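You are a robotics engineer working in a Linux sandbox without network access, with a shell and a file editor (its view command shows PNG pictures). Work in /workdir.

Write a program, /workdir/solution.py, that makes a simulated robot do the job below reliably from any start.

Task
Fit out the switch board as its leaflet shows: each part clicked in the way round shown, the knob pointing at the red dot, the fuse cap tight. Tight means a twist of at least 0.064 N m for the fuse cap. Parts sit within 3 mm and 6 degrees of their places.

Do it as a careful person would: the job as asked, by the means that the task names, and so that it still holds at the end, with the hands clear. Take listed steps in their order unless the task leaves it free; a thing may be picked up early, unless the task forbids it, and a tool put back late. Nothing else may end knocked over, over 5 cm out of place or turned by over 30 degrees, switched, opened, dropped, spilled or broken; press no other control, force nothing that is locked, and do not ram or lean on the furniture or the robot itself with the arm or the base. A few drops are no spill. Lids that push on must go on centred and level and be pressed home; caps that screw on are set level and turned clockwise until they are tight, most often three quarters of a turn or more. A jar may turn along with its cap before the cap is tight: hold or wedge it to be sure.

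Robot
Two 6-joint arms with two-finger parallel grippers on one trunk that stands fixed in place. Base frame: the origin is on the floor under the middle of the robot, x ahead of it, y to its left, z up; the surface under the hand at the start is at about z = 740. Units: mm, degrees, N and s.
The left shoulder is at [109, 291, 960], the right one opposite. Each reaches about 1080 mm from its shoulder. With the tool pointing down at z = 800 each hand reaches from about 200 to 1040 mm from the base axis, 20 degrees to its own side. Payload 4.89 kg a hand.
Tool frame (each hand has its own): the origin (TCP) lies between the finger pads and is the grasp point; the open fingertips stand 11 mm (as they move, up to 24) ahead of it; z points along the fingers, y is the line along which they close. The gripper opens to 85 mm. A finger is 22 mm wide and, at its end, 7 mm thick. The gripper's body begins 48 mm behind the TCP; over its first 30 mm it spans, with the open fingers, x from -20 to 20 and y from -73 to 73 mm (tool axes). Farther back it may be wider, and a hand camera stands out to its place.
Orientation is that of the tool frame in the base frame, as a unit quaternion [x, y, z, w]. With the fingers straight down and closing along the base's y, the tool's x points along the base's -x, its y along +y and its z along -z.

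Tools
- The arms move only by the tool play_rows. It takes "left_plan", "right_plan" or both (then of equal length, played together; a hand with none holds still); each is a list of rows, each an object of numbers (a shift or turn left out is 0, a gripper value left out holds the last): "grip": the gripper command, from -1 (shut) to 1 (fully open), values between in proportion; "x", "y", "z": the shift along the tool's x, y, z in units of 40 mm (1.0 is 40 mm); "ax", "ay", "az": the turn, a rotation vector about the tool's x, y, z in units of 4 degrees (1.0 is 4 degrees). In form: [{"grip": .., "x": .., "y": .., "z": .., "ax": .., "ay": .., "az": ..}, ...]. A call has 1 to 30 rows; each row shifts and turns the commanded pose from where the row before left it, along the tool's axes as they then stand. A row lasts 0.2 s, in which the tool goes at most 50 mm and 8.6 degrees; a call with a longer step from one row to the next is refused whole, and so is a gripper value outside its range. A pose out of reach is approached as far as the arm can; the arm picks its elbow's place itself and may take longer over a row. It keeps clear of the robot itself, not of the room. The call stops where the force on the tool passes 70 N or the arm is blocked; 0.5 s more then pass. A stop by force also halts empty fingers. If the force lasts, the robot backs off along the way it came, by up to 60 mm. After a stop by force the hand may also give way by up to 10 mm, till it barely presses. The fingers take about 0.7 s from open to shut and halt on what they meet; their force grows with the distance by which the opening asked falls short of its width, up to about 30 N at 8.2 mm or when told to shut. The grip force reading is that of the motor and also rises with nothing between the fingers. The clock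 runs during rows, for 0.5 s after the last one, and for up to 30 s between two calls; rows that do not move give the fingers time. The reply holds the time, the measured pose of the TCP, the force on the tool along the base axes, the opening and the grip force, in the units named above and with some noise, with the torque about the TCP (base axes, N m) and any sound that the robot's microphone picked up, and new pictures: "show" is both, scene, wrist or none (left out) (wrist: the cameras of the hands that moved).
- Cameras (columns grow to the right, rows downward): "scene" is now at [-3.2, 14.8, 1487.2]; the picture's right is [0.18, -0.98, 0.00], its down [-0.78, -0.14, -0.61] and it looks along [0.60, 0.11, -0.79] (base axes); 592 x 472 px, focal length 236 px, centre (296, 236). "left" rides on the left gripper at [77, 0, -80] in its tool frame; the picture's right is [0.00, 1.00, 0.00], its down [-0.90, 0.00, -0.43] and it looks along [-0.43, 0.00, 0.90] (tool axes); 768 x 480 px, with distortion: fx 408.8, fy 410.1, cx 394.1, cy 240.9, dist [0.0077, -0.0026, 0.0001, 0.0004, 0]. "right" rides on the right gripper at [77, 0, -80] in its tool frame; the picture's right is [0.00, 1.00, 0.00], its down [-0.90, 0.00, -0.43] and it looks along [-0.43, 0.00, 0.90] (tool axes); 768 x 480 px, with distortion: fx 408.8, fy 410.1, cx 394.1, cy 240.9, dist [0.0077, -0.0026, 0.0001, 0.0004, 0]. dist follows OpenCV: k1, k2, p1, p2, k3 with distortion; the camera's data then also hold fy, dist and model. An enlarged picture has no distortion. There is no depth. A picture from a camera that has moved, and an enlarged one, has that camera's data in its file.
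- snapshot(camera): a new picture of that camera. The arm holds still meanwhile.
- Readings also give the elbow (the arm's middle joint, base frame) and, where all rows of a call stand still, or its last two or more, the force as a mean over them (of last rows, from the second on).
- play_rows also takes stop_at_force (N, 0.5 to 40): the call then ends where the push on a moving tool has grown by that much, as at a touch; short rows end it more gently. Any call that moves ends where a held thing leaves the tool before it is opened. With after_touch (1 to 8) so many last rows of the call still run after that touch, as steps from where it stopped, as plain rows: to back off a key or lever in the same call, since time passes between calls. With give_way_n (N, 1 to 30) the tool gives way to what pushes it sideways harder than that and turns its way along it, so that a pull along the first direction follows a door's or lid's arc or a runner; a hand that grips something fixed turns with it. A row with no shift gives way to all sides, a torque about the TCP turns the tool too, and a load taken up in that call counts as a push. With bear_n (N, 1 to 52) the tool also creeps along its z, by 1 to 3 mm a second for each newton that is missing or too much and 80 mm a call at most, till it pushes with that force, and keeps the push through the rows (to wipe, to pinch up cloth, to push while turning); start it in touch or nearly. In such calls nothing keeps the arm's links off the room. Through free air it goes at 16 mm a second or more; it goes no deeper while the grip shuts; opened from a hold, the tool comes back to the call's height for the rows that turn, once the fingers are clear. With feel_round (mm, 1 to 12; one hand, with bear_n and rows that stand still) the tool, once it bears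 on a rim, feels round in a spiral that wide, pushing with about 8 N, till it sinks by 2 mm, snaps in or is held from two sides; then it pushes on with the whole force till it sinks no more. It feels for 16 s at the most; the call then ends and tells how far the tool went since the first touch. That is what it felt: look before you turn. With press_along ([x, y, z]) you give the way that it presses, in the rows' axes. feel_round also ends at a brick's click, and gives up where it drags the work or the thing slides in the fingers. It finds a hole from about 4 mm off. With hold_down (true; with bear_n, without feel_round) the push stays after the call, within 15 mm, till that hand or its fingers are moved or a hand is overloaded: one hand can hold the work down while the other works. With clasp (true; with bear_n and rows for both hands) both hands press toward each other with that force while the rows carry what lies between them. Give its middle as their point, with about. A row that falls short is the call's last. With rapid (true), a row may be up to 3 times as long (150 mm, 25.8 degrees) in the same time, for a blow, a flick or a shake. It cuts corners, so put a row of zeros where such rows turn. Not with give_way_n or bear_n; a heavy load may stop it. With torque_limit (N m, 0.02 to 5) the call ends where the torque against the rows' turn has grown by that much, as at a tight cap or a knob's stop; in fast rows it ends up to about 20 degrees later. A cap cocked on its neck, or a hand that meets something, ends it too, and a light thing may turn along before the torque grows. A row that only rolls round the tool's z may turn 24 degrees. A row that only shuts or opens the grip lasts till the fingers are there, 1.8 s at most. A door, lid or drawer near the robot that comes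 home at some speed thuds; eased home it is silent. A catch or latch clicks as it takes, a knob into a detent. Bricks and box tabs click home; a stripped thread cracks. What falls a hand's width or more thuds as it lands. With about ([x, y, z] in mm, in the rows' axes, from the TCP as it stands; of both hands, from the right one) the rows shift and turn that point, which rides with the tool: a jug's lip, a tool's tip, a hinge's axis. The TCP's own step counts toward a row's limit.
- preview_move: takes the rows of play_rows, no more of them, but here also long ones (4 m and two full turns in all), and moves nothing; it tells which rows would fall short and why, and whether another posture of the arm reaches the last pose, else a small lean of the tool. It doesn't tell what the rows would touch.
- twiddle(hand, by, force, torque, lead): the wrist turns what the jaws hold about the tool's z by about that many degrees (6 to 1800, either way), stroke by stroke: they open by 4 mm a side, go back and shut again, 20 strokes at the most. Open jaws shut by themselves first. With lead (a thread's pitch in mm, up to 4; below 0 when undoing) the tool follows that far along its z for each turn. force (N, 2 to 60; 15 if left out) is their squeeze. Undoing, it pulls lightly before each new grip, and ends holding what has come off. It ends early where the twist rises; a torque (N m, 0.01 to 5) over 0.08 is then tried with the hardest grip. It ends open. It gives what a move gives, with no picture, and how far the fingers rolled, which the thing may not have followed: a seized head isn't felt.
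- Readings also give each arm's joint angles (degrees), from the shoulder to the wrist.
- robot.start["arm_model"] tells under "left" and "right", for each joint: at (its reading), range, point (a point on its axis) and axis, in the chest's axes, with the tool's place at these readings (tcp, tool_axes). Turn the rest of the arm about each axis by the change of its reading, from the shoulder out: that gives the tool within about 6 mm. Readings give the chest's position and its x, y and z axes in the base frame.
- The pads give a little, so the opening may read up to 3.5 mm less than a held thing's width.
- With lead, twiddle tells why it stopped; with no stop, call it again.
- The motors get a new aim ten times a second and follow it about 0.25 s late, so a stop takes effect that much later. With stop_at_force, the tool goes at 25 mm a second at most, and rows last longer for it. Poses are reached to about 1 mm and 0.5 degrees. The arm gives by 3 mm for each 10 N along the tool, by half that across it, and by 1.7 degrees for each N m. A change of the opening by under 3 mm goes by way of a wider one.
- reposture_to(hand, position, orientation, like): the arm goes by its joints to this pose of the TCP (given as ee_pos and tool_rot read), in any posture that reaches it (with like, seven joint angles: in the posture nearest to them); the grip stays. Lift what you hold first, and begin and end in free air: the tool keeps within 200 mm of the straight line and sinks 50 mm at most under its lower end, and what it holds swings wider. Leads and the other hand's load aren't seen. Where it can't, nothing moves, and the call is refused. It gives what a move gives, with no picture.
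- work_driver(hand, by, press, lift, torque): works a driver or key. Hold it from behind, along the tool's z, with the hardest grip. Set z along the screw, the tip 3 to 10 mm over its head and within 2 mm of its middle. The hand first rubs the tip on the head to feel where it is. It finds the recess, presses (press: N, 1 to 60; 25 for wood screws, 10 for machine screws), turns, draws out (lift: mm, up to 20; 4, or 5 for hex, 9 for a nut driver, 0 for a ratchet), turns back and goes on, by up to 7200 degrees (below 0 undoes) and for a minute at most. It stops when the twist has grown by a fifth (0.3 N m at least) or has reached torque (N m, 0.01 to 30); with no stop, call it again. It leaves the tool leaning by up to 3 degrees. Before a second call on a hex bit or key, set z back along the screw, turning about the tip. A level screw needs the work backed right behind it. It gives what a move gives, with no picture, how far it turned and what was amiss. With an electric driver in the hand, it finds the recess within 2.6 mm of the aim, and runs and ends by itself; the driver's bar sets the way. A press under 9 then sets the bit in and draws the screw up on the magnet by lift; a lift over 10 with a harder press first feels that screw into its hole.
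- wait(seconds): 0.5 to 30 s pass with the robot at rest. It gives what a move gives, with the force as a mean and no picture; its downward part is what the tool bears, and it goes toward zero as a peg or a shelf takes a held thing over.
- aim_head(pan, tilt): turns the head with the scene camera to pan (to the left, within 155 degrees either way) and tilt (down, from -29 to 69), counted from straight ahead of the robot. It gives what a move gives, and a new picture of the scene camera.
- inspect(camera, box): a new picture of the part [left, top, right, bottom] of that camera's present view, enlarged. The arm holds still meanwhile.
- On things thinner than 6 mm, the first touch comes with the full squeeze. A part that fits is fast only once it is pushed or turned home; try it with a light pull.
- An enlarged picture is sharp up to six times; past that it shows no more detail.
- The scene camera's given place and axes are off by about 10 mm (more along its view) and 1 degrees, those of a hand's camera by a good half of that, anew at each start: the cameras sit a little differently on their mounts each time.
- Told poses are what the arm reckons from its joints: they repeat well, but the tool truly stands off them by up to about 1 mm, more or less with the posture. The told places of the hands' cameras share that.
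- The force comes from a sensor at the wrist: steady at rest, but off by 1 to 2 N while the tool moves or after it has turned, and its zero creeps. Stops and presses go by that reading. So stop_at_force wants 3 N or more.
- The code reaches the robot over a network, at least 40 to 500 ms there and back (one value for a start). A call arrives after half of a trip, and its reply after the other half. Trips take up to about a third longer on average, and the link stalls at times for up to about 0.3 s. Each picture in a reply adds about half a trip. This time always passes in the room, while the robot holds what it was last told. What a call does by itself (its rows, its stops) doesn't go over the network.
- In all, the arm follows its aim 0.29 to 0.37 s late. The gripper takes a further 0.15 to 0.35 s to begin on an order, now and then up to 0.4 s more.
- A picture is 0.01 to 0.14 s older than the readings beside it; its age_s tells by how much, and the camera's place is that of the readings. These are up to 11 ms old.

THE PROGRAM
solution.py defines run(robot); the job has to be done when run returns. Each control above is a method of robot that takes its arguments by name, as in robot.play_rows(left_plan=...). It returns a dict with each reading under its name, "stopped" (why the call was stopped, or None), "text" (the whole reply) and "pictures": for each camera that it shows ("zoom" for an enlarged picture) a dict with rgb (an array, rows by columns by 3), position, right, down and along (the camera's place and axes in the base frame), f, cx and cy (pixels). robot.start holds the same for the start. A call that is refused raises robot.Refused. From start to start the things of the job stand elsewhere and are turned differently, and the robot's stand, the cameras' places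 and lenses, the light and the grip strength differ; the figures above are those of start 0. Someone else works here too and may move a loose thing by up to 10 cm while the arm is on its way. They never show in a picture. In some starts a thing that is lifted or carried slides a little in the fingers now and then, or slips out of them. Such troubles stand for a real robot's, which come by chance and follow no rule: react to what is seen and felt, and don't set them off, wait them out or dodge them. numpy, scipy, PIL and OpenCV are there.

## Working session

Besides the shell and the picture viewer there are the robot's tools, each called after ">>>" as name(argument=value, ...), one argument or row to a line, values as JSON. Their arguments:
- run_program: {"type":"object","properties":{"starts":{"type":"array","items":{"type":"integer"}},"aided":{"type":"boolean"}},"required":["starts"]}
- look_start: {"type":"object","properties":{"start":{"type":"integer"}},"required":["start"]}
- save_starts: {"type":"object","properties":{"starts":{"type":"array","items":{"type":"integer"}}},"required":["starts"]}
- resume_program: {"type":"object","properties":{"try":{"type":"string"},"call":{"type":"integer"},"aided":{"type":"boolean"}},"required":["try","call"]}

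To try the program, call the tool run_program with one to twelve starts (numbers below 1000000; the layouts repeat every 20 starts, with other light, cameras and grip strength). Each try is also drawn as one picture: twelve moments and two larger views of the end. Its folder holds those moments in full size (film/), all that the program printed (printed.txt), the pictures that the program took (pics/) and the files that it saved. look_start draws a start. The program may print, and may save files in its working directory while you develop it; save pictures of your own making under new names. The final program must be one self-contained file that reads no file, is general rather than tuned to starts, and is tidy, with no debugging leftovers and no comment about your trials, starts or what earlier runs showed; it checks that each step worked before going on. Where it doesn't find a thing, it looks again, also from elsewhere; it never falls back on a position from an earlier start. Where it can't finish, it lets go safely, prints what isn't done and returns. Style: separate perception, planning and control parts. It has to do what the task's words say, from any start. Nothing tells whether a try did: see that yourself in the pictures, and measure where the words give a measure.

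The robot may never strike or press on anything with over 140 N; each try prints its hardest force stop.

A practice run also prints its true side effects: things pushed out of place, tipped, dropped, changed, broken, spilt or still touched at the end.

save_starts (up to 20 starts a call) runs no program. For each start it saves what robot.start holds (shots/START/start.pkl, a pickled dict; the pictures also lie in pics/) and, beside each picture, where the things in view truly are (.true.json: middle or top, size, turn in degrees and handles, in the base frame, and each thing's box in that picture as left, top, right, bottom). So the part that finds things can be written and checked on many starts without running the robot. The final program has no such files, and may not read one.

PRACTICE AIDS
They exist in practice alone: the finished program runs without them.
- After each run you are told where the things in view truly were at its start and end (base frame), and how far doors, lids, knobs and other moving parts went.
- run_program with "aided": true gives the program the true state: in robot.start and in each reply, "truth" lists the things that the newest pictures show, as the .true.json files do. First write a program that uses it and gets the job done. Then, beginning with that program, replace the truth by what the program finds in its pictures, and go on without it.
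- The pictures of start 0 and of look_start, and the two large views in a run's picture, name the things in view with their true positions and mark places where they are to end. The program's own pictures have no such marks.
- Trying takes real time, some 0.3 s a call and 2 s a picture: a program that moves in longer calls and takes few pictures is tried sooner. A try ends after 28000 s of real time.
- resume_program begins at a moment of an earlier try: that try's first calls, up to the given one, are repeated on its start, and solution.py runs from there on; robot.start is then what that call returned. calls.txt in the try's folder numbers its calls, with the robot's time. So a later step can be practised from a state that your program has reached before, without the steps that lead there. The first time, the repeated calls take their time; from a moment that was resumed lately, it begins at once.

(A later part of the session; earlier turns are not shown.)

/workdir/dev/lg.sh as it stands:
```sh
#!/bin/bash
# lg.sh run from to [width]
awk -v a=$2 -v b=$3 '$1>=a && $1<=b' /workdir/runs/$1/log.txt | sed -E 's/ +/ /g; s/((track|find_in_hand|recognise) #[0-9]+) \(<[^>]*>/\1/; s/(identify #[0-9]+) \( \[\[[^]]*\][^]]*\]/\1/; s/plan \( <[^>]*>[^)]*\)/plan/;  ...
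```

```bash
cd /workdir && cat dev/src/50_control.py dev/src/60_job.py
```

```text
# =============================================================================
# Control
# =============================================================================

WIDE_OPEN = 85.0
OVERRUN = 120.0     # how far a hand travels on before it notes a loss


class Setback(Exception):
    """Something did not go as planned, and calls for a new look, at a place or under the hand."""

    def __init__(self, reason, place=None, span=50.0):
        super().__init__(reason)
        self.place, self.span = place, span


class Arm:
    """An arm with its gripper and its camera."""

    def __init__(self, robot, side, sounds):
        self.robot, self.side, self.sounds = robot, side, sounds
        self.name = "left" if side == LEFT else "right"
        self.camera = Camera()
        self.reply = robot.start
        self.load = None        # what it holds, in the tool frame
        self.width = 0.0        # and how wide that is
        self.squeezing = False
        picture = robot.start["pictures"][self.name]
        self.first_view = View(picture, self.camera, self.told, self.opening)

    @property
    def told(self):
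        pose = shift(*self.reply[f"{self.name}_ee_pos"])
        pose[:3, :3] = Rotation.from_quat(self.reply[f"{self.name}_tool_rot"]).as_matrix()
        return pose

    @property
    def pose(self):
        return self.camera.level @ self.told

    @property
    def opening(self):
        return self.reply[f"{self.name}_opening"]

    @property
    def yaw(self):
        return bearing(-self.pose[:3, 0])

    @property
    def fingertips(self):
        return carry(self.pose, (0, 0, fingertip_reach(self.opening)))

    @property
    def held(self):
        return self.load and self.load.moved(self.pose)

    def note(self, reply):
        before, self.reply = self.fingertips, reply
        if self.load and abs(self.opening - self.width) > 4:
            name, self.width = self.load.kind.name, self.opening
            self.load = self.load.moved(shift(z=12)) if self.opening > 3 else None
            back = before - self.fingertips
            raise Setback(f"the {name} slipped from the grip",
                          self.fingertips + unit(back) * min(np.linalg.norm(back), OVERRUN), span=180)

    def call(self, tool, **arguments):
        try:
            reply = getattr(self.robot, tool)(**arguments)
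        except self.robot.Refused as refusal:
            raise Setback(f"{tool} was refused: {refusal}") from refusal
        for line in reply["text"].splitlines():
            if line.startswith("heard"):
                self.sounds += re.findall("snap|pop", line)
        return reply

    def play(self, rows, **options):
        """Plays rows; gives the reason why they were stopped, or None."""
        for first in range(0, len(rows), 30):
            self.note(self.call("play_rows", **{f"{self.name}_plan": rows[first:first + 30]}, **options))
            if self.reply["stopped"]:
                break
        return self.reply["stopped"]

    def rows(self, poses):
        rows = []
        for before, after in zip([self.pose, *poses], poses):
            step = inverse(before) @ after
            values = np.r_[step[:3, 3] / 40, turn_of(step) / 4]
            rows.append(dict(zip(("x", "y", "z", "ax", "ay", "az"), values.tolist())))
        return rows

    def follow(self, poses, opening=None):
        """Goes through free air; tells whether it got to the end."""
        rows = self.rows(poses) + [{}]
        if opening is not None:
            rows[len(rows) // 3]["grip"] = grip_command(opening)
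            self.squeezing = False
        stopped = self.play(rows)
        if stopped and "left the tool" not in stopped:
            raise Setback(f"the {self.name} arm was {stopped}")
        return not stopped

    def move(self, goal, stride=20.0):
        """Goes straight to a pose that is near."""
        for _ in range(3):
            if self.follow(straight_way(self.side, self.pose, goal, stride)):
                return
        raise Setback(f"the {self.name} arm keeps stopping")

    def feel(self, goal, force, stride=2.5):
        """Goes toward a pose until it meets a force; tells whether it met one."""
        poses = straight_way(self.side, self.pose, goal, stride)
        return bool(self.play(self.rows(poses), stop_at_force=force))

    def rub(self):
        """Leans on what the tool touches and circles outward, so that a part on a rim drops in."""
        turns = np.linspace(0.3, 2.3, 28)
        self.play(self.rows([shift(*carry(frame(yaw=360 * turn), (min(7, 6 * turn), 0, -3))) @ self.pose
                             for turn in turns]))

    def wiggle(self):
        """Leans on the round part in hand and twists it to and fro, so that it slides off a chamfer."""
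        self.play(self.rows([motion((0, 0, -4.5, 0, 0, 11 * np.sin(phase)), self.held.middle) @ self.pose
                             for phase in np.linspace(0, 6 * np.pi, 25)]))

    def back_off(self, distance):
        self.move(self.pose @ shift(z=-distance))

    def open_to(self, opening):
        self.squeezing = opening == 0
        self.play([{"grip": grip_command(opening)}])

    def grasp(self, thing, width):
        """Shuts the fingers on a thing, which they centre and square between them."""
        self.open_to(0)
        if not min(width - 2.5, 0.85 * width) < self.opening < width + 2.5:
            raise Setback(f"the fingers shut to {self.opening} mm on the {thing.kind.name}")
        self.load, self.width = thing, self.opening

    def release(self):
        self.load = None
        self.open_to(self.opening + RELEASE)

    def screw(self, torque, lead):
        """Turns what is between the fingers clockwise; gives the angle, and whether it met the torque."""
        self.open_to(0)
        self.note(self.call("twiddle", hand=self.name, by=720, force=20, torque=torque, lead=lead))
        return abs(self.reply["fingers rolled"]), "torque asked" in (self.reply["stopped"] or "")

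    def holds_twist(self, torque):
        """Whether what is between the fingers withstands a clockwise torque within a few degrees."""
        self.open_to(0)
        stopped = self.play([{"az": 0.3}] * 8, torque_limit=torque)
        self.release()
        return "torque" in (stopped or "")

    def look(self, thing=None):
        """A view of everything ahead, or enlarged round a thing."""
        first = self.first_view
        size, middle = first.size, first.size / 2
        if thing:
            point = carry(first.tool @ inverse(self.pose), thing.middle)
            zoom = np.clip(size[1] / first.scale(point) / (2 * thing.kind.shape.radius + 30), 1, 4)
            size = size / zoom
            middle = np.clip(first.project(point), size / 2, first.size - size / 2)
        box = np.round(np.r_[middle - size / 2, middle + size / 2]).astype(int).tolist()
        picture = self.call("inspect", camera=self.name, box=box)["pictures"]["zoom"]
        return View(picture, self.camera, self.told, self.opening)


def grip_command(opening):
    return float(np.clip(2 * opening / WIDE_OPEN - 1, -1, 1))
# =============================================================================
# The job
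# =============================================================================

TIGHT = 0.064               # N m
THREAD_PITCH = 2.0
CLOSE, WIDE_VIEW = 210, 340  # distances from which a hand looks
PROBES = [carry(frame(yaw=137.5 * n), (0.65 * np.sqrt(n), 0, 0)) for n in range(12)]    # a spiral


class Job:
    def __init__(self, robot):
        self.sounds = []
        self.arms = {side: Arm(robot, side, self.sounds) for side in (RIGHT, LEFT)}
        self.busy = self.arms[RIGHT]    # the arm that was last sent somewhere
        self.scene = Scene()
        self.done = 0                   # how many of the steps
        self.placed = False             # whether the present step's part stands in its seat
        self.reviewed = False           # and whether it has been seen there
        self.unheard = 0                # snaps of parts that proved to be home without one
        self.surveys = 0
        self.doubts = []                # places where the present step's part was sought in vain

    # ---- moving and looking

    def travel(self, arm, goal, opening=None):
        for _ in range(3):
            route = plan_route(arm.side, arm.pose, goal, max(arm.opening, opening or 0),
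                               arm.load, self.scene.obstacles())
            if route is None:
                break
            if arm.follow(route, opening) and apart(arm.pose, goal)[0] < 12:
                if opening is not None and abs(arm.opening - opening) > 2:
                    arm.open_to(opening)
                return
        raise Setback(f"the {arm.name} arm finds no way")

    def rest(self, arm):
        if apart(arm.pose, rest_pose(arm.side))[0] > 30:
            self.travel(arm, rest_pose(arm.side))

    def go(self, arm, goal, opening=None):
        """Brings a hand to a pose, with the other one out of its way."""
        self.rest(self.arms[-arm.side])
        self.busy = arm
        self.travel(arm, goal, opening)

    def look(self, arm, thing=None):
        view = arm.look(thing)
        view.covers = self.scene.fixtures + ([arm.held] if arm.load else [])
        return view

    def look_from(self, arm, poses):
        views = []
        for pose in poses:
            self.go(arm, pose, WIDE_OPEN)
            views.append(self.look(arm))
        return views

    def look_round(self, point, distance):
        """Views of a point from several sides, by the hand that has the most of them."""
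        poses = {side: viewpoints(side, point, distance, self.scene.obstacles()) for side in self.arms}
        side = max(poses, key=lambda side: (len(poses[side]), side * point[1] + 150 * (side == self.busy.side)))
        return self.look_from(self.arms[side], poses[side])

    def survey(self):
        self.surveys += 1
        return [view for arm in self.arms.values()
                for view in self.look_from(arm, survey_poses(arm.side, self.surveys - 1))]

    def calibrate(self, arm, views):
        """Learns a hand's errors from views of the bare panel and a touch on it; gives the panel."""
        scene, camera = self.scene, arm.camera
        top = carry(scene.board.pose, (0, 0, PANEL_HEIGHT))
        far = viewpoints(arm.side, top + (0, arm.side * 130, 0), 380, scene.obstacles())
        near = viewpoints(arm.side, top, CLOSE, scene.obstacles())
        views += self.look_from(arm, far[::-1] + near)
        own = [view for view in views if view.camera is camera]
        panel = calibrate(camera, own, find_panel(Plan(own, *scene.area, 4)) or scene.board, 24)
        if panel:
            touch = hand_pose(carry(panel.pose, (0, 0, PANEL_HEIGHT + fingertip_reach(0))), arm.yaw)
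            self.go(arm, shift(z=22) @ touch, 0)
            if arm.feel(shift(z=-8) @ touch, 5) and abs(arm.pose[2, 3] - touch[2, 3]) < 5:
                camera.level = shift(z=touch[2, 3] - arm.pose[2, 3]) @ camera.level
            panel = calibrate(camera, own, panel, 8)
        if not panel:
            raise Setback("the mounting panel is not to be seen")
        return panel

    def get_bearings(self):
        scene, views = self.scene, self.survey()
        scene.leaflet = find_leaflet(views)
        scene.board = find_panel(Plan(views, *scene.area, 4))
        if not scene.board:
            raise Setback("the mounting panel is not to be seen")
        for side in (LEFT, RIGHT):
            scene.board = self.calibrate(self.arms[side], views)
        scene.leaflet = find_leaflet(views)
        scene.find_plate(views)
        scene.find_trays(views)
        scene.find_parts(views, self.wanted, *scene.area)

    # ---- finding parts

    @property
    def wanted(self):
        return [step.kind for step in STEPS[self.done:]]

    def search(self, views, point, span, floors, least):
        """Looks within a span of a point for the present part and for what lay there; gives the finds."""
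        kinds = [self.wanted[0], *(part.kind for part in self.scene.parts_near(point, 1.5 * span + 30))]
        return self.scene.find_parts(views, kinds, point[:2] - span, point[:2] + span, floors, least)

    def search_near(self, point):
        """Looks anew at the surroundings of a point, on the board as well as beside it."""
        scene, floors = self.scene, (LOW_FLOOR,)
        views = self.look_round(np.r_[point[:2], TABLE + 20], WIDE_VIEW)
        if not views:
            return
        if np.linalg.norm((point - scene.board.middle)[:2]) < 280:
            scene.find_board(views)
            floors += BOARD_FLOORS
        if self.wanted[0] is PLATE:
            scene.find_plate(views, (TABLE + 16, *floors))
        else:
            self.search(views, point, 160, floors, LIKELY)

    def inspect(self, part, least=PLAUSIBLE):
        """Replaces a doubtful part, and what lies round it, by what close views show."""
        views = self.look_round(part.middle, CLOSE)
        floors = {LOW_FLOOR, max(LOW_FLOOR, floor_under(part.middle, self.scene.fixtures) - 2)}
        for thing in self.search(views, part.middle, 55, floors, least) if views else [part]:
            thing.checked = True

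    def likeliest(self, kind):
        """The loose part that is most likely of a kind, or may turn out to be; or None."""
        def merit(part):
            better = sum(other.kind is part.kind and other.score > part.score for other in self.scene.parts)
            spare = better >= self.wanted.count(part.kind)
            if part.kind is kind:
                in_the_way = part.middle[2] > TABLE + PANEL_HEIGHT
                chance = 0.6 + min(part.score, 0.7) - 0.2 * (part.tilt > 20) + 0.5 * in_the_way
            elif PLATE in (kind, part.kind) or part.kind is FUSE:
                chance = 0
            elif may_be(part, kind):
                chance = 0.2 + min(part.score, 0.7)
            else:
                chance = 0 if part.checked else 0.25 * (part.score < SURE) + 0.25 * spare
            doubts = sum(np.linalg.norm(part.middle - place) < 12 for place in self.doubts)
            return chance - 0.45 * doubts - np.linalg.norm(part.middle - self.scene.board.middle) / 1e4

        return max((part for part in self.scene.parts if merit(part) > 0.1), key=merit, default=None)

    def locate(self, kind):
        """A part that is fairly sure to be of a kind, or must be stood up to tell."""
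        for surveyed in (False, True):
            while part := self.likeliest(kind):
                if part.checked or kind is PLATE or (part.kind is kind and part.score >= SURE and part.tilt < 5):
                    return part
                self.inspect(part, LIKELY if surveyed else PLAUSIBLE)
            if not surveyed:
                views = self.survey()
                if kind is PLATE:
                    self.scene.find_plate(views, (LOW_FLOOR, *BOARD_FLOORS))
                self.scene.find_parts(views, self.wanted, *self.scene.area, (LOW_FLOOR, *BOARD_FLOORS))
        raise Setback(f"no {kind.name} is to be found")

    def examine(self, arm, part):
        """A part as the hand that hovers over it sees it."""
        seen = recognise(part, self.look(arm, part))
        self.scene.parts.remove(part)
        if not seen:
            self.doubts.append(part.middle)
            raise Setback(f"the {part.kind.name} is not where it was seen", part.middle)
        self.scene.parts.append(seen)
        return seen

    # ---- taking parts

    def plan(self, part, step):
        """How to bring a part to its seat, or else it or a neighbour to a better place.

        Gives the transfer, and whether it leads to the seat.
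        """
        scene, hands = self.scene, {side: arm.pose for side, arm in self.arms.items()}
        if part.kind is step.kind and (part.tilt < 20 or part.kind in (FUSE, PLATE)):
            for least in (LIKELY, SURE):
                goals = seats(step, scene.board, step.caught)
                if transfer := plan_transfer(part, goals, hands, scene.obstacles(part, least)):
                    return transfer, True
        neighbours = [other for other in scene.parts_near(part.middle, 75) if other is not part]
        for thing, pitch in itertools.product((part, *neighbours[:2]), (0, 88)):
            goals = resting_places(thing.kind, scene, pitch)
            if transfer := plan_transfer(thing, goals, hands, scene.obstacles(thing)):
                return transfer, False
        self.doubts.append(part.middle)
        raise Setback(f"the fingers cannot get at the {part.kind.name}", part.middle)

    def fetch(self, step):
        """Takes a step's part in hand; gives the arm and its pose at the seat."""
        for _ in range(8):
            transfer, _ = self.plan(self.locate(step.kind), step)
            arm = self.arms[transfer.side]
            self.go(arm, transfer.pick @ shift(z=-HOVER), transfer.opening)
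            part = self.examine(arm, transfer.thing)
            if not part.checked:
                self.inspect(part)
                continue
            transfer, direct = self.plan(part, step)
            arm, hover, part = self.arms[transfer.side], transfer.pick @ shift(z=-HOVER), transfer.thing
            if max(apart(arm.pose, hover)) > 15:
                self.go(arm, hover, transfer.opening)
                transfer.thing = self.examine(arm, part)
                transfer.pick = shift(*(transfer.thing.middle - part.middle)) @ transfer.pick
            self.take(arm, transfer)
            if direct:
                return arm, transfer.place
            self.put_down(arm, transfer.place)
        raise Setback(f"the {step.kind.name} cannot be got hold of")

    def take(self, arm, transfer):
        part = transfer.thing
        if abs(arm.opening - transfer.opening) > 2:
            arm.open_to(transfer.opening)
        arm.move(transfer.pick @ shift(z=-28))
        for _ in range(2):
            if not arm.feel(transfer.pick, 5, stride=4):
                break
        miss = inverse(arm.pose) @ transfer.pick
        if miss[2, 3] > 2.5:
            raise Setback(f"the fingers met something on their way to the {part.kind.name}")
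        arm.grasp(Thing(part.kind, shift(miss[0, 3], 0, miss[2, 3]) @ inverse(transfer.hold)), transfer.width)
        self.scene.parts.remove(part)
        arm.move(shift(z=24) @ arm.pose, stride=10)

    def put_down(self, arm, place):
        self.go(arm, shift(z=20) @ place)
        arm.feel(shift(z=-25) @ place, 5)
        held = arm.held
        lowest = carry(held.pose, held.kind.shape.corners)[:, 2].min()
        self.scene.parts.append(Thing(held.kind, shift(z=TABLE - lowest) @ held.pose, PLAUSIBLE))
        arm.release()
        arm.back_off(HOVER)

    # ---- fitting parts

    def aim(self, arm, step):
        """The tool's pose that brings the held part onto its seat, from a look at both."""
        wide = self.look(arm)
        close = wide if step.kind is PLATE else self.look(arm, arm.held)
        load = find_in_hand(arm.load, close)
        if load.score > PLAUSIBLE:
            arm.load = load
        wide.covers = close.covers = [arm.held]
        board = confirm_board(self.scene.board, [wide, close])
        if not board:
            raise Setback("the mounting panel is not where it was seen")
        self.scene.board = board
        goals = seats(step, board, 0) @ inverse(arm.load.pose)
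        return min(goals, key=lambda goal: apart(goal, arm.pose)[1])

    def lower(self, arm, step, goal):
        """Lowers the held part as far as it goes lightly; tells whether its seat has caught it."""
        def height():
            return arm.pose[2, 3] - goal[2, 3]

        is_round = step.kind in (FUSE, CAP, KNOB)
        light, firm, stride = (4, 5, 1.5) if is_round else (6, 10, 2.5)
        arm.move(shift(z=step.mouth + 9) @ goal)
        arm.move(shift(z=step.mouth + 3) @ goal)
        arm.feel(shift(z=-3) @ goal, light, stride)
        if height() > step.caught and is_round:
            arm.wiggle()
        if height() > step.caught:
            arm.feel(shift(z=-3 - height()) @ arm.pose, firm, stride)
        return height() <= step.caught

    def set_in(self, step, arm, place):
        """Leads the held part into its seat and lets go.

        Where it lands on the rim, it tries again a little to each side.
        """
        above = step.mouth + 16
        self.go(arm, shift(z=above - step.caught) @ place)
        for offset in PROBES:
            goal = shift(*offset) @ self.aim(arm, step)
            if self.lower(arm, step, goal):
                arm.release()
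                return
            arm.move(shift(z=above) @ goal)
        raise Setback(f"the {step.kind.name} does not go in")

    def clicks_missing(self):
        """How many parts, the present one included, were not heard to snap in and stay."""
        due = sum(step.clicks for step in STEPS[:self.done + 1]) - self.unheard
        return due - self.sounds.count("snap") + self.sounds.count("pop")

    def press(self, arm, step):
        """Presses on a part's middle with shut fingers; gives how far it stands above its seat."""
        top = self.scene.board.pose @ step.seat @ shift(z=step.kind.shape.height + fingertip_reach(0))
        turns = (0, 180) if step.kind is PLATE else (0, 90, 180, 270) if step.kind in NARROW else ROUND
        goals = [top @ frame(yaw=turn) @ DOWN for turn in turns]
        goal = min(goals, key=lambda goal: (not approachable(arm.side, goal, self.scene.obstacles()),
                                            apart(goal, arm.pose)[1]))
        above = shift(z=step.caught + 6) @ goal
        if apart(arm.pose, above)[1] > 10 or np.linalg.norm((arm.pose - above)[:2, 3]) > 15:
            arm.back_off(25)
            self.go(arm, above, 0)
        else:
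            arm.back_off(max(0.0, above[2, 3] - arm.pose[2, 3]))
            arm.open_to(0)
        for force in step.force * np.array([1, 1, 1.5, 1.5]):
            arm.move(shift(z=-3) @ above)
            arm.feel(shift(z=-force / 2) @ goal, force)
            proud = arm.pose[2, 3] - goal[2, 3]
            if proud < -4 or (proud < 1 and self.clicks_missing() <= 0):
                break
            if step.kind is PLATE and proud > 2:
                arm.rub()
        arm.move(above)
        return proud

    def press_home(self, arm, step):
        if not -3 < self.press(arm, step) < (4 if step.kind is CAP else 1.5):
            raise Setback(f"the {step.kind.name} does not sit in its place")
        for earlier in reversed(STEPS[:self.done]):
            exposed = PLATE in (earlier.kind, *self.wanted)
            if exposed and self.clicks_missing() > 0 and "pop" in self.sounds:
                self.press(arm, earlier)
        if self.clicks_missing() > 0 and not self.reviewed:
            raise Setback(f"the {step.kind.name} was not heard to click")
        self.unheard += self.clicks_missing()

    def tighten(self, arm, step):
        """Screws the cap on until it holds a twist well over what is asked."""
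        def over_cap(height):
            return hand_pose(carry(self.scene.board.pose @ step.seat, (0, 0, height + fingertip_reach(19))), arm.yaw)

        turned = 0.0
        arm.open_to(29)
        for _ in range(4):
            arm.move(over_cap(14))
            arm.move(over_cap(7.5))
            angle, met = arm.screw(2 * TIGHT, THREAD_PITCH)
            turned += angle
            arm.move(over_cap(5) @ frame(yaw=-12))
            if met and turned > 180 and arm.holds_twist(1.7 * TIGHT):
                arm.back_off(25)
                return
        raise Setback("the fuse cap does not get tight")

    def check_pointer(self, arm, step):
        """Makes sure that the knob points at the red dot."""
        arm.open_to(WIDE_OPEN)
        arm.back_off(20)
        views = [self.look(arm), self.look(arm, Thing(KNOB, self.scene.board.pose @ step.seat))]
        seat = track(self.scene.board, views).pose @ step.seat
        knob = identify(FAMILY[KNOB], seat, views[1:])
        if knob and knob.score > PLAUSIBLE and apart(knob.pose, seat)[1] > 3.5:
            raise Setback("the knob does not point at the red dot")

    def fit_part(self, step):
        if not self.placed:
            self.set_in(step, *self.fetch(step))
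            self.placed = True
        self.press_home(self.busy, step)
        if step.kind is CAP:
            self.tighten(self.busy, step)
        if step.kind is KNOB:
            self.check_pointer(self.busy, step)

    # ---- the whole

    def free_hand(self, arm):
        """Puts down what a hand holds, or lets go of what it touches."""
        if arm.load:
            for pitch, rise in itertools.product((0, 88), (1, 5, 15)):
                goals = shift(z=rise) @ resting_places(arm.load.kind, self.scene, pitch)
                _, place = plan_placing(arm.side, arm.pose, inverse(arm.load.pose), arm.width, goals,
                                        self.scene.obstacles())
                if place is not None:
                    self.put_down(arm, place)
                    return
        if arm.squeezing:
            arm.release()
        if arm.fingertips[2] < TRAVEL_HEIGHT:
            arm.back_off(30)

    def look_at_seat(self, step):
        """Close views of a step's seat, wherever the board has got to."""
        scene = self.scene
        for look_wider in (lambda: self.look_round(scene.board.middle, WIDE_VIEW), self.survey, None):
            views = self.look_round(carry(scene.board.pose @ step.seat, step.kind.shape.middle), CLOSE)
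            if scene.confirm_board(views) or not look_wider:
                return views
            scene.find_board(look_wider())

    def review_seat(self, step):
        """Looks whether a step's part is in or by its seat, and decides whether it may stay there."""
        scene, views = self.scene, self.look_at_seat(step)
        for view in views:
            view.covers = [scene.board]
        part = find_in_seat(step, scene.board, views) if views else None
        stays = step.kind in (PLATE, FUSE, CAP) or not self.reviewed
        seated = Thing(step.kind, scene.board.pose @ step.seat)
        self.placed = bool(part) and stays and alike(part, seated)
        self.reviewed = self.placed
        if part and not self.placed:
            scene.parts.append(Thing(part.kind, part.pose, checked=True))
        if views and not part and step.kind is not PLATE:
            return bool(self.search(views, seated.middle, 70, BOARD_FLOORS, SURE))
        return bool(part)

    def recover(self, setback):
        """Frees the hand and looks at the place where things went wrong."""
        point = self.busy.fingertips if setback.place is None else setback.place
        self.free_hand(self.busy)
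        if len(self.scene.bare):
            step = STEPS[self.done]
            at_seat = np.linalg.norm(point[:2] - (self.scene.board.pose @ step.seat)[:2, 3]) < setback.span
            if not ((self.placed or at_seat) and self.review_seat(step)):
                self.search_near(point)

    def persist(self, action, *arguments, attempts):
        setback = None
        for _ in range(attempts):
            try:
                if setback:
                    self.recover(setback)
                return action(*arguments)
            except Setback as latest:
                setback = latest
        raise setback

    def carry_out(self):
        self.persist(self.get_bearings, attempts=3)
        for step in STEPS:
            self.persist(self.fit_part, step, attempts=7)
            self.done, self.placed, self.reviewed, self.doubts = self.done + 1, False, False, []
            self.scene.board = Thing(board_after(self.done), self.scene.board.pose)

    def withdraw(self):
        for arm in (self.busy, self.arms[-self.busy.side]):
            for action in (self.free_hand, self.rest):
                with contextlib.suppress(Setback):
                    action(arm)


def run(robot):
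    job = Job(robot)
    try:
        job.carry_out()
    except Setback as setback:
        print(f"Stopped because {setback}. Not fitted: {', '.join(kind.name for kind in job.wanted)}.")
    finally:
        job.withdraw()
```

```bash
cd /workdir && cat dev/src/10_geometry.py dev/src/20_catalogue.py
```

```text
"""Fits out the switch board in the order of its leaflet.

The file has five parts: geometry and the catalogue of shapes, perception,
planning, control, and the job that ties them together.  Lengths are in mm,
angles in degrees, and poses are 4 x 4 matrices in the base frame.
"""
import contextlib
import functools
import itertools
import re
from dataclasses import dataclass

import cv2
import numpy as np
from scipy import ndimage
from scipy.optimize import least_squares
from scipy.spatial import cKDTree
from scipy.spatial.transform import Rotation

# =============================================================================
# Geometry
# =============================================================================

UP = np.array([0.0, 0.0, 1.0])


def frame(position=(0, 0, 0), yaw=0.0, pitch=0.0, roll=0.0):
    """The pose turned by roll about x, then pitch about y, then yaw about z."""
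    pose = np.eye(4)
    pose[:3, :3] = Rotation.from_euler("xyz", [roll, pitch, yaw], degrees=True).as_matrix()
    pose[:3, 3] = position
    return pose


def shift(x=0.0, y=0.0, z=0.0):
    pose = np.eye(4)
    pose[:3, 3] = x, y, z
    return pose


def motion(step, pivot=(0, 0, 0)):
    """A shift (step[:3]) and a turn (rotation vector step[3:]) about a pivot."""
    pose = np.eye(4)
    pose[:3, :3] = cv2.Rodrigues(np.radians(np.asarray(step[3:], float)))[0]
    pose[:3, 3] = np.add(step[:3], pivot) - pose[:3, :3] @ pivot
    return pose


def inverse(pose):
    return np.linalg.inv(pose)


def carry(pose, points):
    return np.asarray(points, float) @ pose[:3, :3].T + pose[:3, 3]


def unit(vectors):
    return vectors / np.maximum(np.linalg.norm(vectors, axis=-1, keepdims=True), 1e-9)


def wrap(angle):
    return (angle + 180.0) % 360.0 - 180.0


def bearing(vector):
    return np.degrees(np.arctan2(vector[1], vector[0]))


def angle_between(a, b):
    return np.degrees(np.arccos(np.clip(unit(a) @ unit(b), -1, 1)))


def turn_of(pose):
    return Rotation.from_matrix(pose[:3, :3]).as_rotvec(degrees=True)


def apart(a, b):
    """The distance and the angle between two poses."""
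    return np.linalg.norm(a[:3, 3] - b[:3, 3]), np.linalg.norm(turn_of(inverse(a) @ b))


def rectangle(width, length, z, x=0.0, y=0.0):
    corners = np.array([[1, -1, 0], [1, 1, 0], [-1, 1, 0], [-1, -1, 0]])
    return corners * [width / 2, length / 2, 0] + [x, y, z]


def circle(diameter, z, x=0.0, y=0.0):
    angles = np.linspace(0, 2 * np.pi, 32 if diameter > 10 else 16, endpoint=False)
    return np.c_[np.cos(angles), np.sin(angles), 0 * angles] * diameter / 2 + [x, y, z]


def normal_of(polygon):
    return unit(np.cross(polygon, np.roll(polygon, -1, 0)).sum(0))


def along_edge(a, b, spacing):
    count = max(1, int(round(np.linalg.norm(b - a) / spacing)))
    return a + ((np.arange(count) + 0.5) / count)[:, None] * (b - a)


class Solid:
    """A convex body of one colour, lofted through rings from bottom to top."""

    def __init__(self, colour, *rings):
        self.colour, self.rings = colour, rings
        self.corners = np.vstack(rings)
        n = len(rings[0])
        self.faces = [list(range(n))[::-1], list(range(len(self.corners) - n, len(self.corners)))]
        for low in range(0, len(self.corners) - n, n):
            self.faces += [[low + i, low + (i + 1) % n, low + n + (i + 1) % n, low + n + i]
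                           for i in range(n)]
        self.normals = np.array([normal_of(self.corners[face]) for face in self.faces])
        self.offsets = (self.corners @ self.normals.T).max(0)

    def moved(self, pose):
        return Solid(self.colour, *(carry(pose, ring) for ring in self.rings))

    def distance(self, points):
        """How far points are outside, at the least; negative inside."""
        return (points @ self.normals.T - self.offsets).max(-1)

    def joins(self, other):
        """Whether two solids of one colour come so near that they may merge."""
        return (self.colour == other.colour and (self.corners.min(0) <= other.corners.max(0)).all()
                and (other.corners.min(0) <= self.corners.max(0)).all())

    def hides(self, points, eye):
        """Which points the solid hides from an eye."""
        outside = points @ self.normals.T - self.offsets + 0.03
        rate = (eye - points) @ self.normals.T
        crossing = -outside / np.where(np.abs(rate) < 1e-9, 1e-9, rate)
        enters = np.where(rate < 0, crossing, 0).max(1)
        leaves = np.where(rate >= 0, crossing, 1).min(1)
        return enters < leaves

    def edges(self):
        """Each edge's ends and the normals of the two faces that meet there."""
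        owner = {(a, b): normal for face, normal in zip(self.faces, self.normals)
                 for a, b in zip(face, face[1:] + face[:1])}
        return [(self.corners[a], self.corners[b], normal, owner[b, a])
                for (a, b), normal in owner.items() if a < b]


def block(colour, width, length, low, high, x=0.0, y=0.0):
    return Solid(colour, rectangle(width, length, low, x, y), rectangle(width, length, high, x, y))


class Shape:
    """Solids with flat marks (colour, polygon), sampled along edges and over faces."""

    def __init__(self, solids, marks=(), spacing=2.0):
        self.solids, self.marks = solids, marks
        self.corners = np.vstack([solid.corners for solid in solids])
        self.middle = (self.corners.min(0) + self.corners.max(0)) / 2
        self.height = self.corners[:, 2].max()
        self.radius = np.linalg.norm(self.corners - self.middle, axis=1).max()
        self._sample_edges(spacing)
        self._sample_faces(1.5 * spacing)

    def _sample_edges(self, spacing):
        rows = []

        def add(a, b, left, right, twins=()):
            points = along_edge(a, b, spacing)
            length = np.linalg.norm(b - a) / len(points)
            for twin, side in itertools.product(twins, (0.3, -0.3)):
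                points = points[twin.distance(points + side * (left - right)) > 0]
            rows.extend(np.r_[point, unit(b - a), left, right, length] for point in points)

        for solid in self.solids:
            twins = [other for other in self.solids if other is not solid and other.joins(solid)]
            for edge in solid.edges():
                add(*edge, twins)
        for _, polygon in self.marks:
            normal = normal_of(polygon)
            for a, b in zip(polygon, np.roll(polygon, -1, 0)):
                add(a, b, normal, -normal)
        rows = np.array(rows)
        self.points, self.tangents, self.left, self.right = np.split(rows[:, :12], 4, axis=1)
        self.lengths = rows[:, 12]

    def _sample_faces(self, spacing):
        def depth(points, polygon):
            inward = unit(np.cross(normal_of(polygon), np.roll(polygon, -1, 0) - polygon))
            return (points @ inward.T - (polygon * inward).sum(1)).min(1)

        def spots(polygon, step, margin):
            centre, across = polygon.mean(0), unit(polygon[1] - polygon[0])
            reach = np.linalg.norm(polygon - centre, axis=1).max() // step
            u, v = np.mgrid[-reach:reach + 1, -reach:reach + 1].reshape(2, -1, 1) * step
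            points = centre + u * across + v * np.cross(normal_of(polygon), across)
            return points[depth(points, polygon) > margin]

        rows = []
        for solid in self.solids:
            for face, normal in zip(solid.faces, solid.normals):
                points = spots(solid.corners[face], spacing, 0.55)
                for _, polygon in self.marks:
                    if normal_of(polygon) @ normal > 0.99:
                        points = points[depth(points, polygon) < -0.8]
                rows.extend(np.r_[point, normal, solid.colour] for point in points)
        for index, (colour, polygon) in enumerate(self.marks):
            small = np.ptp(polygon, axis=0).max() < 18
            points = spots(polygon, 0.9 if small else spacing, 0.55)
            for _, later in self.marks[index + 1:]:
                if normal_of(later) @ normal_of(polygon) > 0.99:
                    points = points[depth(points, later) < -0.8]
            rows.extend(np.r_[point, normal_of(polygon), colour] for point in points)
        self.spots, self.spot_normals, self.spot_colours = np.split(np.array(rows), 3, axis=1)

    def distance(self, points):
        return np.min([solid.distance(points) for solid in self.solids], axis=0)

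    def hides(self, points, eye):
        return np.any([solid.hides(points, eye) for solid in self.solids], axis=0)

    def outline(self, eye):
        """Indices of the edge samples on silhouettes and marks that an eye sees."""
        sight = eye - self.points
        index = np.flatnonzero(((sight * self.left).sum(1) > 0) != ((sight * self.right).sum(1) > 0))
        return index[~self.hides(self.points[index], eye)]

    def surface(self, eye):
        """Indices of the face samples that an eye sees well."""
        index = np.flatnonzero((unit(eye - self.spots) * self.spot_normals).sum(1) > 0.25)
        return index[~self.hides(self.spots[index], eye)]


# =============================================================================
# Catalogue: what the things look like, and where the leaflet puts them
# =============================================================================

BLACK, DARK, SLATE, GREY = (35, 35, 35), (75, 75, 77), (128, 128, 130), (168, 169, 172)
PALE, WHITE, METAL, BROWN = (205, 205, 200), (235, 235, 232), (150, 150, 148), (85, 72, 55)
RED, ORANGE, YELLOW = (175, 62, 56), (235, 135, 38), (225, 185, 45)
OCHRE, BRASS, BRONZE = (190, 152, 36), (190, 145, 40), (125, 95, 35)

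TABLE = 740.0
MODULE_HEIGHT, MODULE_SUNK = 32.0, 22.0     # a module sinks into its slot up to its head
BASE_HEIGHT, PANEL_HEIGHT, SLOT_PITCH, ROW = 20.0, 57.0, 22.5, 35.0
PLATE_HEIGHT, PLATE_BAR = 9.0, 23.6
TRAY_FLOOR, TRAY_RIM = 4.0, 14.0
PICTURE_PITCH = 101.3                       # across the leaflet
FUSE_STAND = shift(0, -95, TRAY_FLOOR)      # in the frame of its tray
ROUND = tuple(range(0, 360, 15))


@dataclass
class Grip:
    """A way to hold a thing."""
    point: tuple            # what lies between the pads
    yaws: tuple             # 0 closes along the thing's y
    width: float            # the most that the pads may meet
    depths: tuple           # how far the fingertips may pass the point, best first
    cost: float = 0.0


@dataclass(eq=False)
class Kind:
    """A sort of thing.  Its frame has the origin under its middle and z up."""
    name: str
    shape: Shape
    grips: tuple = ()
    turns: tuple = (0,)     # the turns about z that leave it the same


@dataclass(eq=False)
class Thing:
    kind: Kind
    pose: np.ndarray
    score: float = 1.0
    checked: bool = False   # seen from close by

    @property
    def middle(self):
        return carry(self.pose, self.kind.shape.middle)

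    @property
    def tilt(self):
        return angle_between(self.pose[:3, 2], UP)

    def moved(self, pose):
        return Thing(self.kind, pose @ self.pose)

    def distance(self, points):
        return self.kind.shape.distance(carry(inverse(self.pose), points))

    def hides(self, points, eye):
        back = inverse(self.pose)
        return self.kind.shape.hides(carry(back, points), carry(back, eye))


def bevelled(colour, width, length, low, high, bevel, tilt=np.eye(4)):
    """A block with a bevel round its top, which may slope."""
    brim = carry(shift(z=high) @ tilt, rectangle(width, length, -bevel))
    top = carry(shift(z=high) @ tilt, rectangle(width - 2 * bevel, length - 2 * bevel, 0))
    return Solid(colour, brim * [1, 1, 0] + [0, 0, low], brim, top)


def drum(colour, diameter, low, high, bevel=0.0):
    rings = [circle(diameter, low), circle(diameter, high - bevel)]
    return Solid(colour, *rings, *([circle(diameter - 2 * bevel, high)] if bevel else []))


def module(name, units, solids=(), marks=(), turns=(0,), colour=DARK, bevel=1.0):
    width = units * SLOT_PITCH - 0.5
    body = Solid(PALE, rectangle(width - 6.5, 36, 0), rectangle(width - 2.5, 40, 2),
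                 rectangle(width - 2.5, 40, MODULE_SUNK))
    head = bevelled(colour, width, 45, MODULE_SUNK, MODULE_HEIGHT, bevel)
    screws = [(BRASS, carry(frame((0, side * 20.1, 11), roll=-side * 90), circle(6, 0)))
              for side in (1, -1)]
    depths = (11, 7, 4, 1)
    grips = (Grip((0, 0, 27), (0, 180), 45, depths), Grip((0, 0, 11), (0, 180), 45, depths[1:], cost=5),
             *(Grip((0, y, 27), (90, 270), width, depths, cost=3 + abs(y) / 6) for y in (-12, 0, 12)))
    return Kind(name, Shape([body, head, *solids], [*screws, *marks]), grips, turns)


def rocker_module(name, colour):
    tilt = frame(roll=-4.5)
    bar = carry(shift(z=34.75) @ tilt, rectangle(8, 3, 0, y=-11.75))
    return module(name, 1, [bevelled(colour, 17, 36, 31.9, 34.65, 0.8, tilt)], [(WHITE, bar)])


def regulator_module():
    dots = [(RED, 90, 5.6), (WHITE, 30, 1.6), (WHITE, -30, 2.0), (WHITE, -90, 2.5),
            (WHITE, -150, 3.0), (WHITE, 150, 3.4)]
    return module("fan regulator", 2, [drum(METAL, 6.2, 32, 41, 1)],
                  [(colour, carry(frame(yaw=angle), circle(size, 32.1, x=18)))
                   for colour, angle, size in dots])


def socket_module():
    holes = [(7.8, 0, 11), (4.6, 9.4, -1), (4.6, -9.4, -1), (5.6, 9.4, -10), (5.6, -9.4, -10)]
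    return module("socket module", 2, marks=[(SLATE, rectangle(38.7, 39, 32.1))]
                  + [(BLACK, circle(size, 32.15, x, y)) for size, x, y in holes])


def plate_shape():
    rim = 80 - 2 * ROW + PLATE_BAR / 2
    bars = [(200, PLATE_BAR, 0, 0), (200, rim, 0, 80 - rim / 2), (200, rim, 0, rim / 2 - 80),
            (32, 160, 84, 0), (32, 160, -84, 0)]
    return Shape([bevelled(BLACK, width, length, 0, PLATE_HEIGHT, 1.2).moved(shift(x, y))
                  for width, length, x, y in bars], spacing=4)


def tray_shape(width, fittings=()):
    walls = [block(WHITE, width, 4, 0, TRAY_RIM, y=s * 138) for s in (1, -1)]
    walls += [block(WHITE, 4, 280, 0, TRAY_RIM, x=s * (width / 2 - 2)) for s in (1, -1)]
    return Shape([block(WHITE, width, 280, 0, TRAY_FLOOR), *walls, *fittings], spacing=6)


def leaflet_shape():
    """A sheet of four by three pictures that leans back on a stand."""
    sheet = frame((0, -96.5, 1), roll=62)
    board = Solid(WHITE, *(carry(sheet, rectangle(420, 300, z, y=150)) for z in (-2, 0)))
    stand = Solid(GREY, rectangle(400, 180, 0, y=6), rectangle(400, 2, 200, y=16))
    cells = [(WHITE, carry(sheet, rectangle(100.5, 85, 0.1, column * PICTURE_PITCH, y)))
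             for column in (-1.5, -0.5, 0.5, 1.5) for y in (50, 136, 222)]
    return Shape([board, stand], cells, spacing=20)


SWITCH = rocker_module("light switch", DARK)
POWER = rocker_module("power switch", RED)
HOLDER = module("fuse holder", 1, [drum(BRASS, 12.1, 32, 38)], bevel=0.4, marks=[
    (YELLOW, rectangle(15.8, 4.2, 32.1, y=-16.5)), (BLACK, circle(8, 38.05))])
LAMP = module("indicator lamp", 1, [bevelled(ORANGE, 14, 26, 31.9, 34, 1)], turns=(0, 180))
BLANK = module("blank module", 1, turns=(0, 180), colour=GREY)
REGULATOR, SOCKET = regulator_module(), socket_module()
NARROW, WIDE = (SWITCH, POWER, HOLDER, LAMP, BLANK), (REGULATOR, SOCKET)

PLATE = Kind("face plate", plate_shape(), tuple(
    Grip((x, 0, 7), (0, 180), PLATE_BAR, (9.5, 6, 4, 2), abs(x) / 9) for x in (0, 36, -36)), (0, 180))
FUSE = Kind("fuse", Shape([drum(METAL, 6.3, 0, 6), drum(PALE, 6.1, 6, 26), drum(METAL, 6.3, 26, 32, 0.5)],
                          [(METAL, circle(5.3, 32.05))], spacing=1),
            (Grip((0, 0, 24), ROUND, 6.2, (8, 5, 2.2)),), ROUND)
CAP = Kind("fuse cap", Shape([drum(OCHRE, 19.15, 0, 18, 1)], [
    (OCHRE, circle(17.15, 18.05)), (BRONZE, circle(12.6, -0.05)[::-1])]),
    (Grip((0, 0, 10), ROUND, 18.6, (7.5, 5, 2, -1.5)),), ROUND)
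KNOB = Kind("regulator knob", Shape([drum(METAL, 27.1, 0, 15, 1)], [
    (PALE, circle(25.1, 15.05)), (RED, rectangle(2.2, 10.2, 15.2, y=7)),
    (SLATE, circle(8.8, -0.05)[::-1])]), (Grip((0, 0, 9), ROUND, 26.9, (7, 4.5, 1.5, -2)),))

MODULE_TRAY = Kind("module tray", tray_shape(240), turns=(0, 180))
PLATE_TRAY = Kind("plate tray", tray_shape(250, [
    block(WHITE, 8, 138, 0, 16, -78, 40), block(WHITE, 8, 138, 0, 16, 78, 40),
    block(WHITE, 22, 22, 0, 17, 0, -95)]))
LEAFLET = Kind("leaflet", leaflet_shape())
TABLE_TOP = Kind("table", Shape([block(PALE, 2400, 2400, -40, 0)], spacing=400))
WALL = Kind("wall", Shape([block(PALE, 400, 2400, 0, 1000, x=300)], spacing=400))  # from the leaflet

# The leaflet's steps 2 to 6 as (kind, column, row), with the panel's arrow along +y.
SLOTS = [(SWITCH, -2.5, 1), (SWITCH, -1.5, 1), (SWITCH, -0.5, 1), (SWITCH, 0.5, 1),
         (REGULATOR, 2, 1), (LAMP, -1.5, -1), (HOLDER, -2.5, -1), (POWER, -0.5, -1),
         (BLANK, 2.5, -1), (SOCKET, 1, -1)]


@dataclass(eq=False)
class Step:
    """The fitting of one part."""
    kind: Kind
    seat: np.ndarray        # its pose in the frame of the panel
    mouth: float            # how far above its seat it begins to enter
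    caught: float           # how far above its seat it may be let go
    force: float            # with which it is pressed home
    clicks: bool = True


def leaflet_steps():
    steps = [Step(kind, shift(column * SLOT_PITCH, row * ROW, PANEL_HEIGHT - MODULE_SUNK),
                  mouth=MODULE_SUNK, caught=17.5, force=22) for kind, column, row in SLOTS]
    seats = {step.kind: step.seat for step in steps}
    return steps + [
        Step(PLATE, shift(z=PANEL_HEIGHT), mouth=18, caught=19, force=15),
        Step(FUSE, seats[HOLDER] @ shift(z=14), mouth=24, caught=19, force=5, clicks=False),
        Step(CAP, seats[HOLDER] @ shift(z=35.2), mouth=3, caught=4, force=5, clicks=False),
        Step(KNOB, seats[REGULATOR] @ shift(z=32.3), mouth=9, caught=5.5, force=12)]


STEPS = leaflet_steps()


@functools.lru_cache(maxsize=None)
def board_after(count):
    """The panel with the parts of the first steps on it."""
    solids = [bevelled(BROWN, 260, 200, 0, BASE_HEIGHT, 1), block(PALE, 186, 146, BASE_HEIGHT, PANEL_HEIGHT)]
    marks = [(YELLOW, np.array([[-9, 82, 0], [9, 82, 0], [0, 96, 0]]) + (BASE_HEIGHT + 0.1) * UP)]
    marks += [(BLACK, rectangle(SLOT_PITCH * (1 + (kind in WIDE)) - 2.3, 40.7, PANEL_HEIGHT + 0.05,
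                                column * SLOT_PITCH, row * ROW)) for kind, column, row in SLOTS[count:]]
    for step in STEPS[:count]:
        solids += [solid.moved(step.seat) for solid in step.kind.shape.solids]
        marks += [(colour, carry(step.seat, polygon)) for colour, polygon in step.kind.shape.marks]
    return Kind("mounting panel", Shape(solids, marks, spacing=4))


def fingertip_reach(opening):
    """How far the fingertips stand ahead of the TCP."""
    return np.interp(opening, [0, 6, 20, 30, 45, 60, 70, 85],
                     [23.8, 24.1, 24.1, 23.6, 21.9, 18.9, 16.3, 11.0])


def finger_solids(opening):
    """Pads, fingers and links in the tool frame."""
    tip, solids = fingertip_reach(opening), []
    for side in (1, -1):
        for width, inner, outer, front, back in ((22.4, -0.2, 7.4, 0, 38), (16, 0, 14.5, 5, 40),
                                                 (28, 0, 24, 38, 50), (36, 0, 36, 44, 75)):
            solids.append(block(BLACK, width, outer - inner, tip - back, tip - front,
                                y=side * (opening + inner + outer) / 2))
    return solids
```

```bash
cd /workdir && dev/lg.sh 033_start68 164 176 260; cat dev/debug.py; sed -n '/^def find_in_hand/,/^def /p' dev/src/30_perception.py
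```

```text
165 feel (L [[991.7 272.1 783.1] y-92.6 t19.1] 5) -> False at [ 0.2 0.1 -0.8] [-0.2 -0.2 -0.2] F[0.0, -0.2, -0.3] 
166 grasp (L <fuse holder [ 6.6 -0. 42.3] y90.0 t165.0 s1.00> 22.00) -> None 23.5 
167 SETBACK the fuse holder slipped from the grip [996. 265.7 759.6]
167 >> recover ( )
175 find_parts #27 -> (<indicator lamp [997. 265.5 749.6] y-2.6 t86.4 s0.68>) TRUE {('fuse holder', (1016.0, 265.0, 751.0), 177.0, 86)} cpu6.4
175 >> fit_part ( fuse holder)
175 >> inspect ( <indicator lamp [997. 265.5 749.6] y-2.6 t86.4 s0.68> 0.42)
175 SETBACK the fingers cannot get at the indicator lamp [1013.9 264.8 750.7]
175 >> recover ( )


# ---- development logging
import pickle as _pk, time as _time, io as _io, traceback as _tb
np.set_printoptions(precision=1,suppress=True,linewidth=250)
_G={'t':0,'n':0,'truth':[],'views':0,'depth':0,'rec':0}
_LOG=open('log.txt','w')
def _log(*a): print(f"{_G['n']:4d} {_G['t']:6.1f}",*a,file=_LOG,flush=True)
def _d(x):
    if isinstance(x,Thing): return f'<{x.kind.name} {x.pose[:3,3].round(1)} y{bearing(x.pose[:3,1])-90:.1f} t{x.tilt:.1f} s{x.score:.2f}>'
    if isinstance(x,np.ndarray) and x.shape==(4,4): return f'[{x[:3,3].round(1)} y{wrap(bearing(x[:3,1])-90):.1f} t{angle_between(x[:3,2],-UP):.1f}]'
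    if isinstance(x,Transfer): return f'T({x.thing.kind.name} s{x.side} w{x.width} o{x.opening} {_d(x.pick)} {_d(x.place)})'
    if isinstance(x,(list,tuple)): return '('+' '.join(map(_d,x))+')'
    if isinstance(x,View): return f'v{getattr(x,"idx","?")}'
    if isinstance(x,Arm): return x.name[0].upper()
    if isinstance(x,Step): return x.kind.name
    if isinstance(x,Kind): return x.name
    if isinstance(x,float): return f'{x:.2f}'
    if isinstance(x,(int,str,bool,type(None),np.ndarray)): return str(x)
    return ''
class _P(_pk.Pickler):
    def persistent_id(s,o):
        if isinstance(o,Kind):
            if o.name=='mounting panel': return 'board_after(%d)'%[n for n in range(_G['job'].done,-1,-1) if board_after(n) is o][0]
            return [k for k,v in globals().items() if v is o][0]
        if isinstance(o,Family): return 'FAMILIES[%d]'%FAMILIES.index(o)
        if isinstance(o,Step): return 'STEPS[%d]'%STEPS.index(o)
        if isinstance(o,Thing): return ('thing',o.kind,o.pose,o.score,o.checked)
        if isinstance(o,Camera): return ('camera',dict(o.__dict__))
        if isinstance(o,Scene): return ('scene',dict(o.__dict__))
        if isinstance(o,View): return ('view',o.idx,dict(o.camera.__dict__),list(o.covers))
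def _rec(name,args):
    _G['rec']+=1
    with open(f'rec_{_G["rec"]:03d}_{name}.pkl','wb') as f: _P(f).dump(args)
    return f'#{_G["rec"]}'
def _truth(t,tool=None):
    if not isinstance(t,Thing): return ''
    m=t.middle if tool is None else t.moved(tool).middle
    T=[g for g in _G['truth'] if 'size' in g and (max(g['size'])>100)==(t.kind.shape.radius>60)]
    if not T: return ''
    g=min(T,key=lambda g:np.linalg.norm(m-g['centre'])+50*(t.kind.name not in g['name']))
    return f"TRUE {g['name']} d{(m-g['centre']).round(1)} y{g['yaw']} t{g['tilt']}"
def _wrap(owner,name,rec=False,post=None,top=False,pre=False):
    f=owner[name] if isinstance(owner,dict) else getattr(owner,name)
    def g(*a,**k):
        if top and _G['depth']: return f(*a,**k)
        tag=_rec(name,(a,k)) if rec else ''
        if pre: _log('>>',name,_d(a))
        t0=_time.process_time(); _G['depth']+=rec
        try: r=f(*a,**k)
        finally: _G['depth']-=rec
        dt=_time.process_time()-t0
        if not pre: _log(name,tag,_d(a) if name not in ('find_parts','plan_transfer') else '','->',_d(r),post(a,r) if post else '',f'cpu{dt:.1f}' if dt>1 else '')
        return r
    if isinstance(owner,dict): owner[name]=g
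    else: setattr(owner,name,g)
class _R:
    def __init__(s,r): s.r=r; s.start=r.start; s.Refused=r.Refused
    def __getattr__(s,n):
        def f(**k):
            r=getattr(s.r,n)(**k); _G['n']+=1; _G['t']=r.get('time_s',_G['t'])
            if n=='inspect': _G['truth']=r.get('truth') or []; _G['pic']=r['pictures']['zoom']
            ex=[l[:150] for l in r['text'].split('\n') if not l.startswith(('time_s','left_','right_','chest','head pan','left joints','right joints','truth')) and 'as much as was asked' not in l]
            if ex and n!='inspect': _log('   !',n,ex)
            return r
        return f
_look=Arm.look
def _look2(s,*a,**k):
    v=_look(s,*a,**k); _G['views']+=1; v.idx=_G['views']; v.truth=_G['truth']; p=dict(_G['pic']); p['rgb']=cv2.imencode('.jpg',np.asarray(p['rgb'],np.uint8),[1,98,cv2.IMWRITE_JPEG_SAMPLING_FACTOR,cv2.IMWRITE_JPEG_SAMPLING_FACTOR_444])[1]
    _pk.dump((p,s.told,s.opening,_G['truth']),open(f'view_{v.idx:03d}.pkl','wb')); return v
Arm.look=_look2
_si=Setback.__init__
def _si2(s,*a,**k): _si(s,*a,**k); _log('SETBACK',*a)
Setback.__init__=_si2
_g=globals()
def _have(o,n): return n in o if isinstance(o,dict) else hasattr(o,n)
for _o,_n,_k in [(_g,'identify',dict(rec=True,top=True,post=lambda a,r:_truth(r))),(_g,'recognise',dict(rec=True,top=True,post=lambda a,r:_truth(r)+f' chk{r and r.checked}')),(_g,'track',dict(rec=True,top=True,post=lambda a,r:_truth(r))),
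    (_g,'find_panel',{}),(_g,'find_in_seat',dict(rec=True,top=True,post=lambda a,r:_truth(r))),
    (_g,'find_in_hand',dict(rec=True,post=lambda a,r:f'slid {r.middle-a[0].middle} {turn_of(r.pose@inverse(a[0].pose))} '+_truth(r,a[1].tool))),
    (_g,'calibrate',dict(rec=True,post=lambda a,r:f'{a[0].mount[:3,3]} {turn_of(a[0].mount)} lev {a[0].level[2,3]:.1f}')),
    (Scene,'find_trays',dict(rec=True,post=lambda a,r:_d(a[0].fixtures))),(Scene,'find_parts',dict(rec=True,post=lambda a,r:'TRUE '+str({(g['name'],tuple(g['centre']),g['yaw'],g['tilt']) for v in a[1] for g in v.truth if a[2][0].name in g['name']}))),
    (Job,'plan',{}),(Job,'press',{}),(Job,'check_pointer',{}),(Job,'inspect',dict(pre=True)),(Scene,'find_plate',dict(rec=True,post=lambda a,r:_d([p for p in a[0].parts if p.kind is PLATE]))),(Scene,'find_board',dict(rec=True,post=lambda a,r:_d(a[0].board))),(Job,'aim',{}),(Job,'fit_part',dict(pre=True)),(Job,'recover',dict(pre=True)),(Job,'put_down',dict(pre=True)),
    (Arm,'screw',{}),(Arm,'holds_twist',{}),(Arm,'rub',{}),(Arm,'wiggle',{}),(Job,'lower',dict(post=lambda a,r:round(a[1].pose[2,3]-a[3][2,3],1))),(_g,'confirm_board',{}),(Arm,'grasp',dict(post=lambda a,r:a[0].opening)),
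    (Arm,'feel',dict(post=lambda a,r:f'at {(a[0].pose[:3,3]-a[1][:3,3]).round(1)} {turn_of(a[0].pose@inverse(a[1]))} F{a[0].reply[a[0].name+"_contact_force"]}'))]:
    if _have(_o,_n): _wrap(_o,_n,**_k)
_ji=Job.__init__
def _ji2(s,r): _G['job']=s; _ji(s,r)
Job.__init__=_ji2
_run=run
def run(robot):
    try: _run(_R(robot))
    except Exception: _log(_tb.format_exc()); print('CRASH',_tb.format_exc()[-300:])
    _log('END',_G['job'].done,_G['job'].sounds.count('snap'),_G['job'].sounds.count('pop'),f'cpu {_time.process_time():.0f}')
def find_in_hand(load, view):
    """A held thing, given and returned in the tool frame, as it may have slid between the pads."""
    shape, axes = load.kind.shape, view.tool @ shift(z=14)
    spin = 4 if load.kind is KNOB else 0.5
    pose = scan(shape, view.tool @ load.pose, [view], lattice(z=(12, 0.5)), 0.6)
    pose = fit(shape, pose, [view], (0.3, 0.3, 3, 0.5, 2, spin), (1.5, 0.8, 0.5), axes)
    return Thing(load.kind, inverse(view.tool) @ pose, support(shape, pose, [view]))


def overlap(a, b):
```

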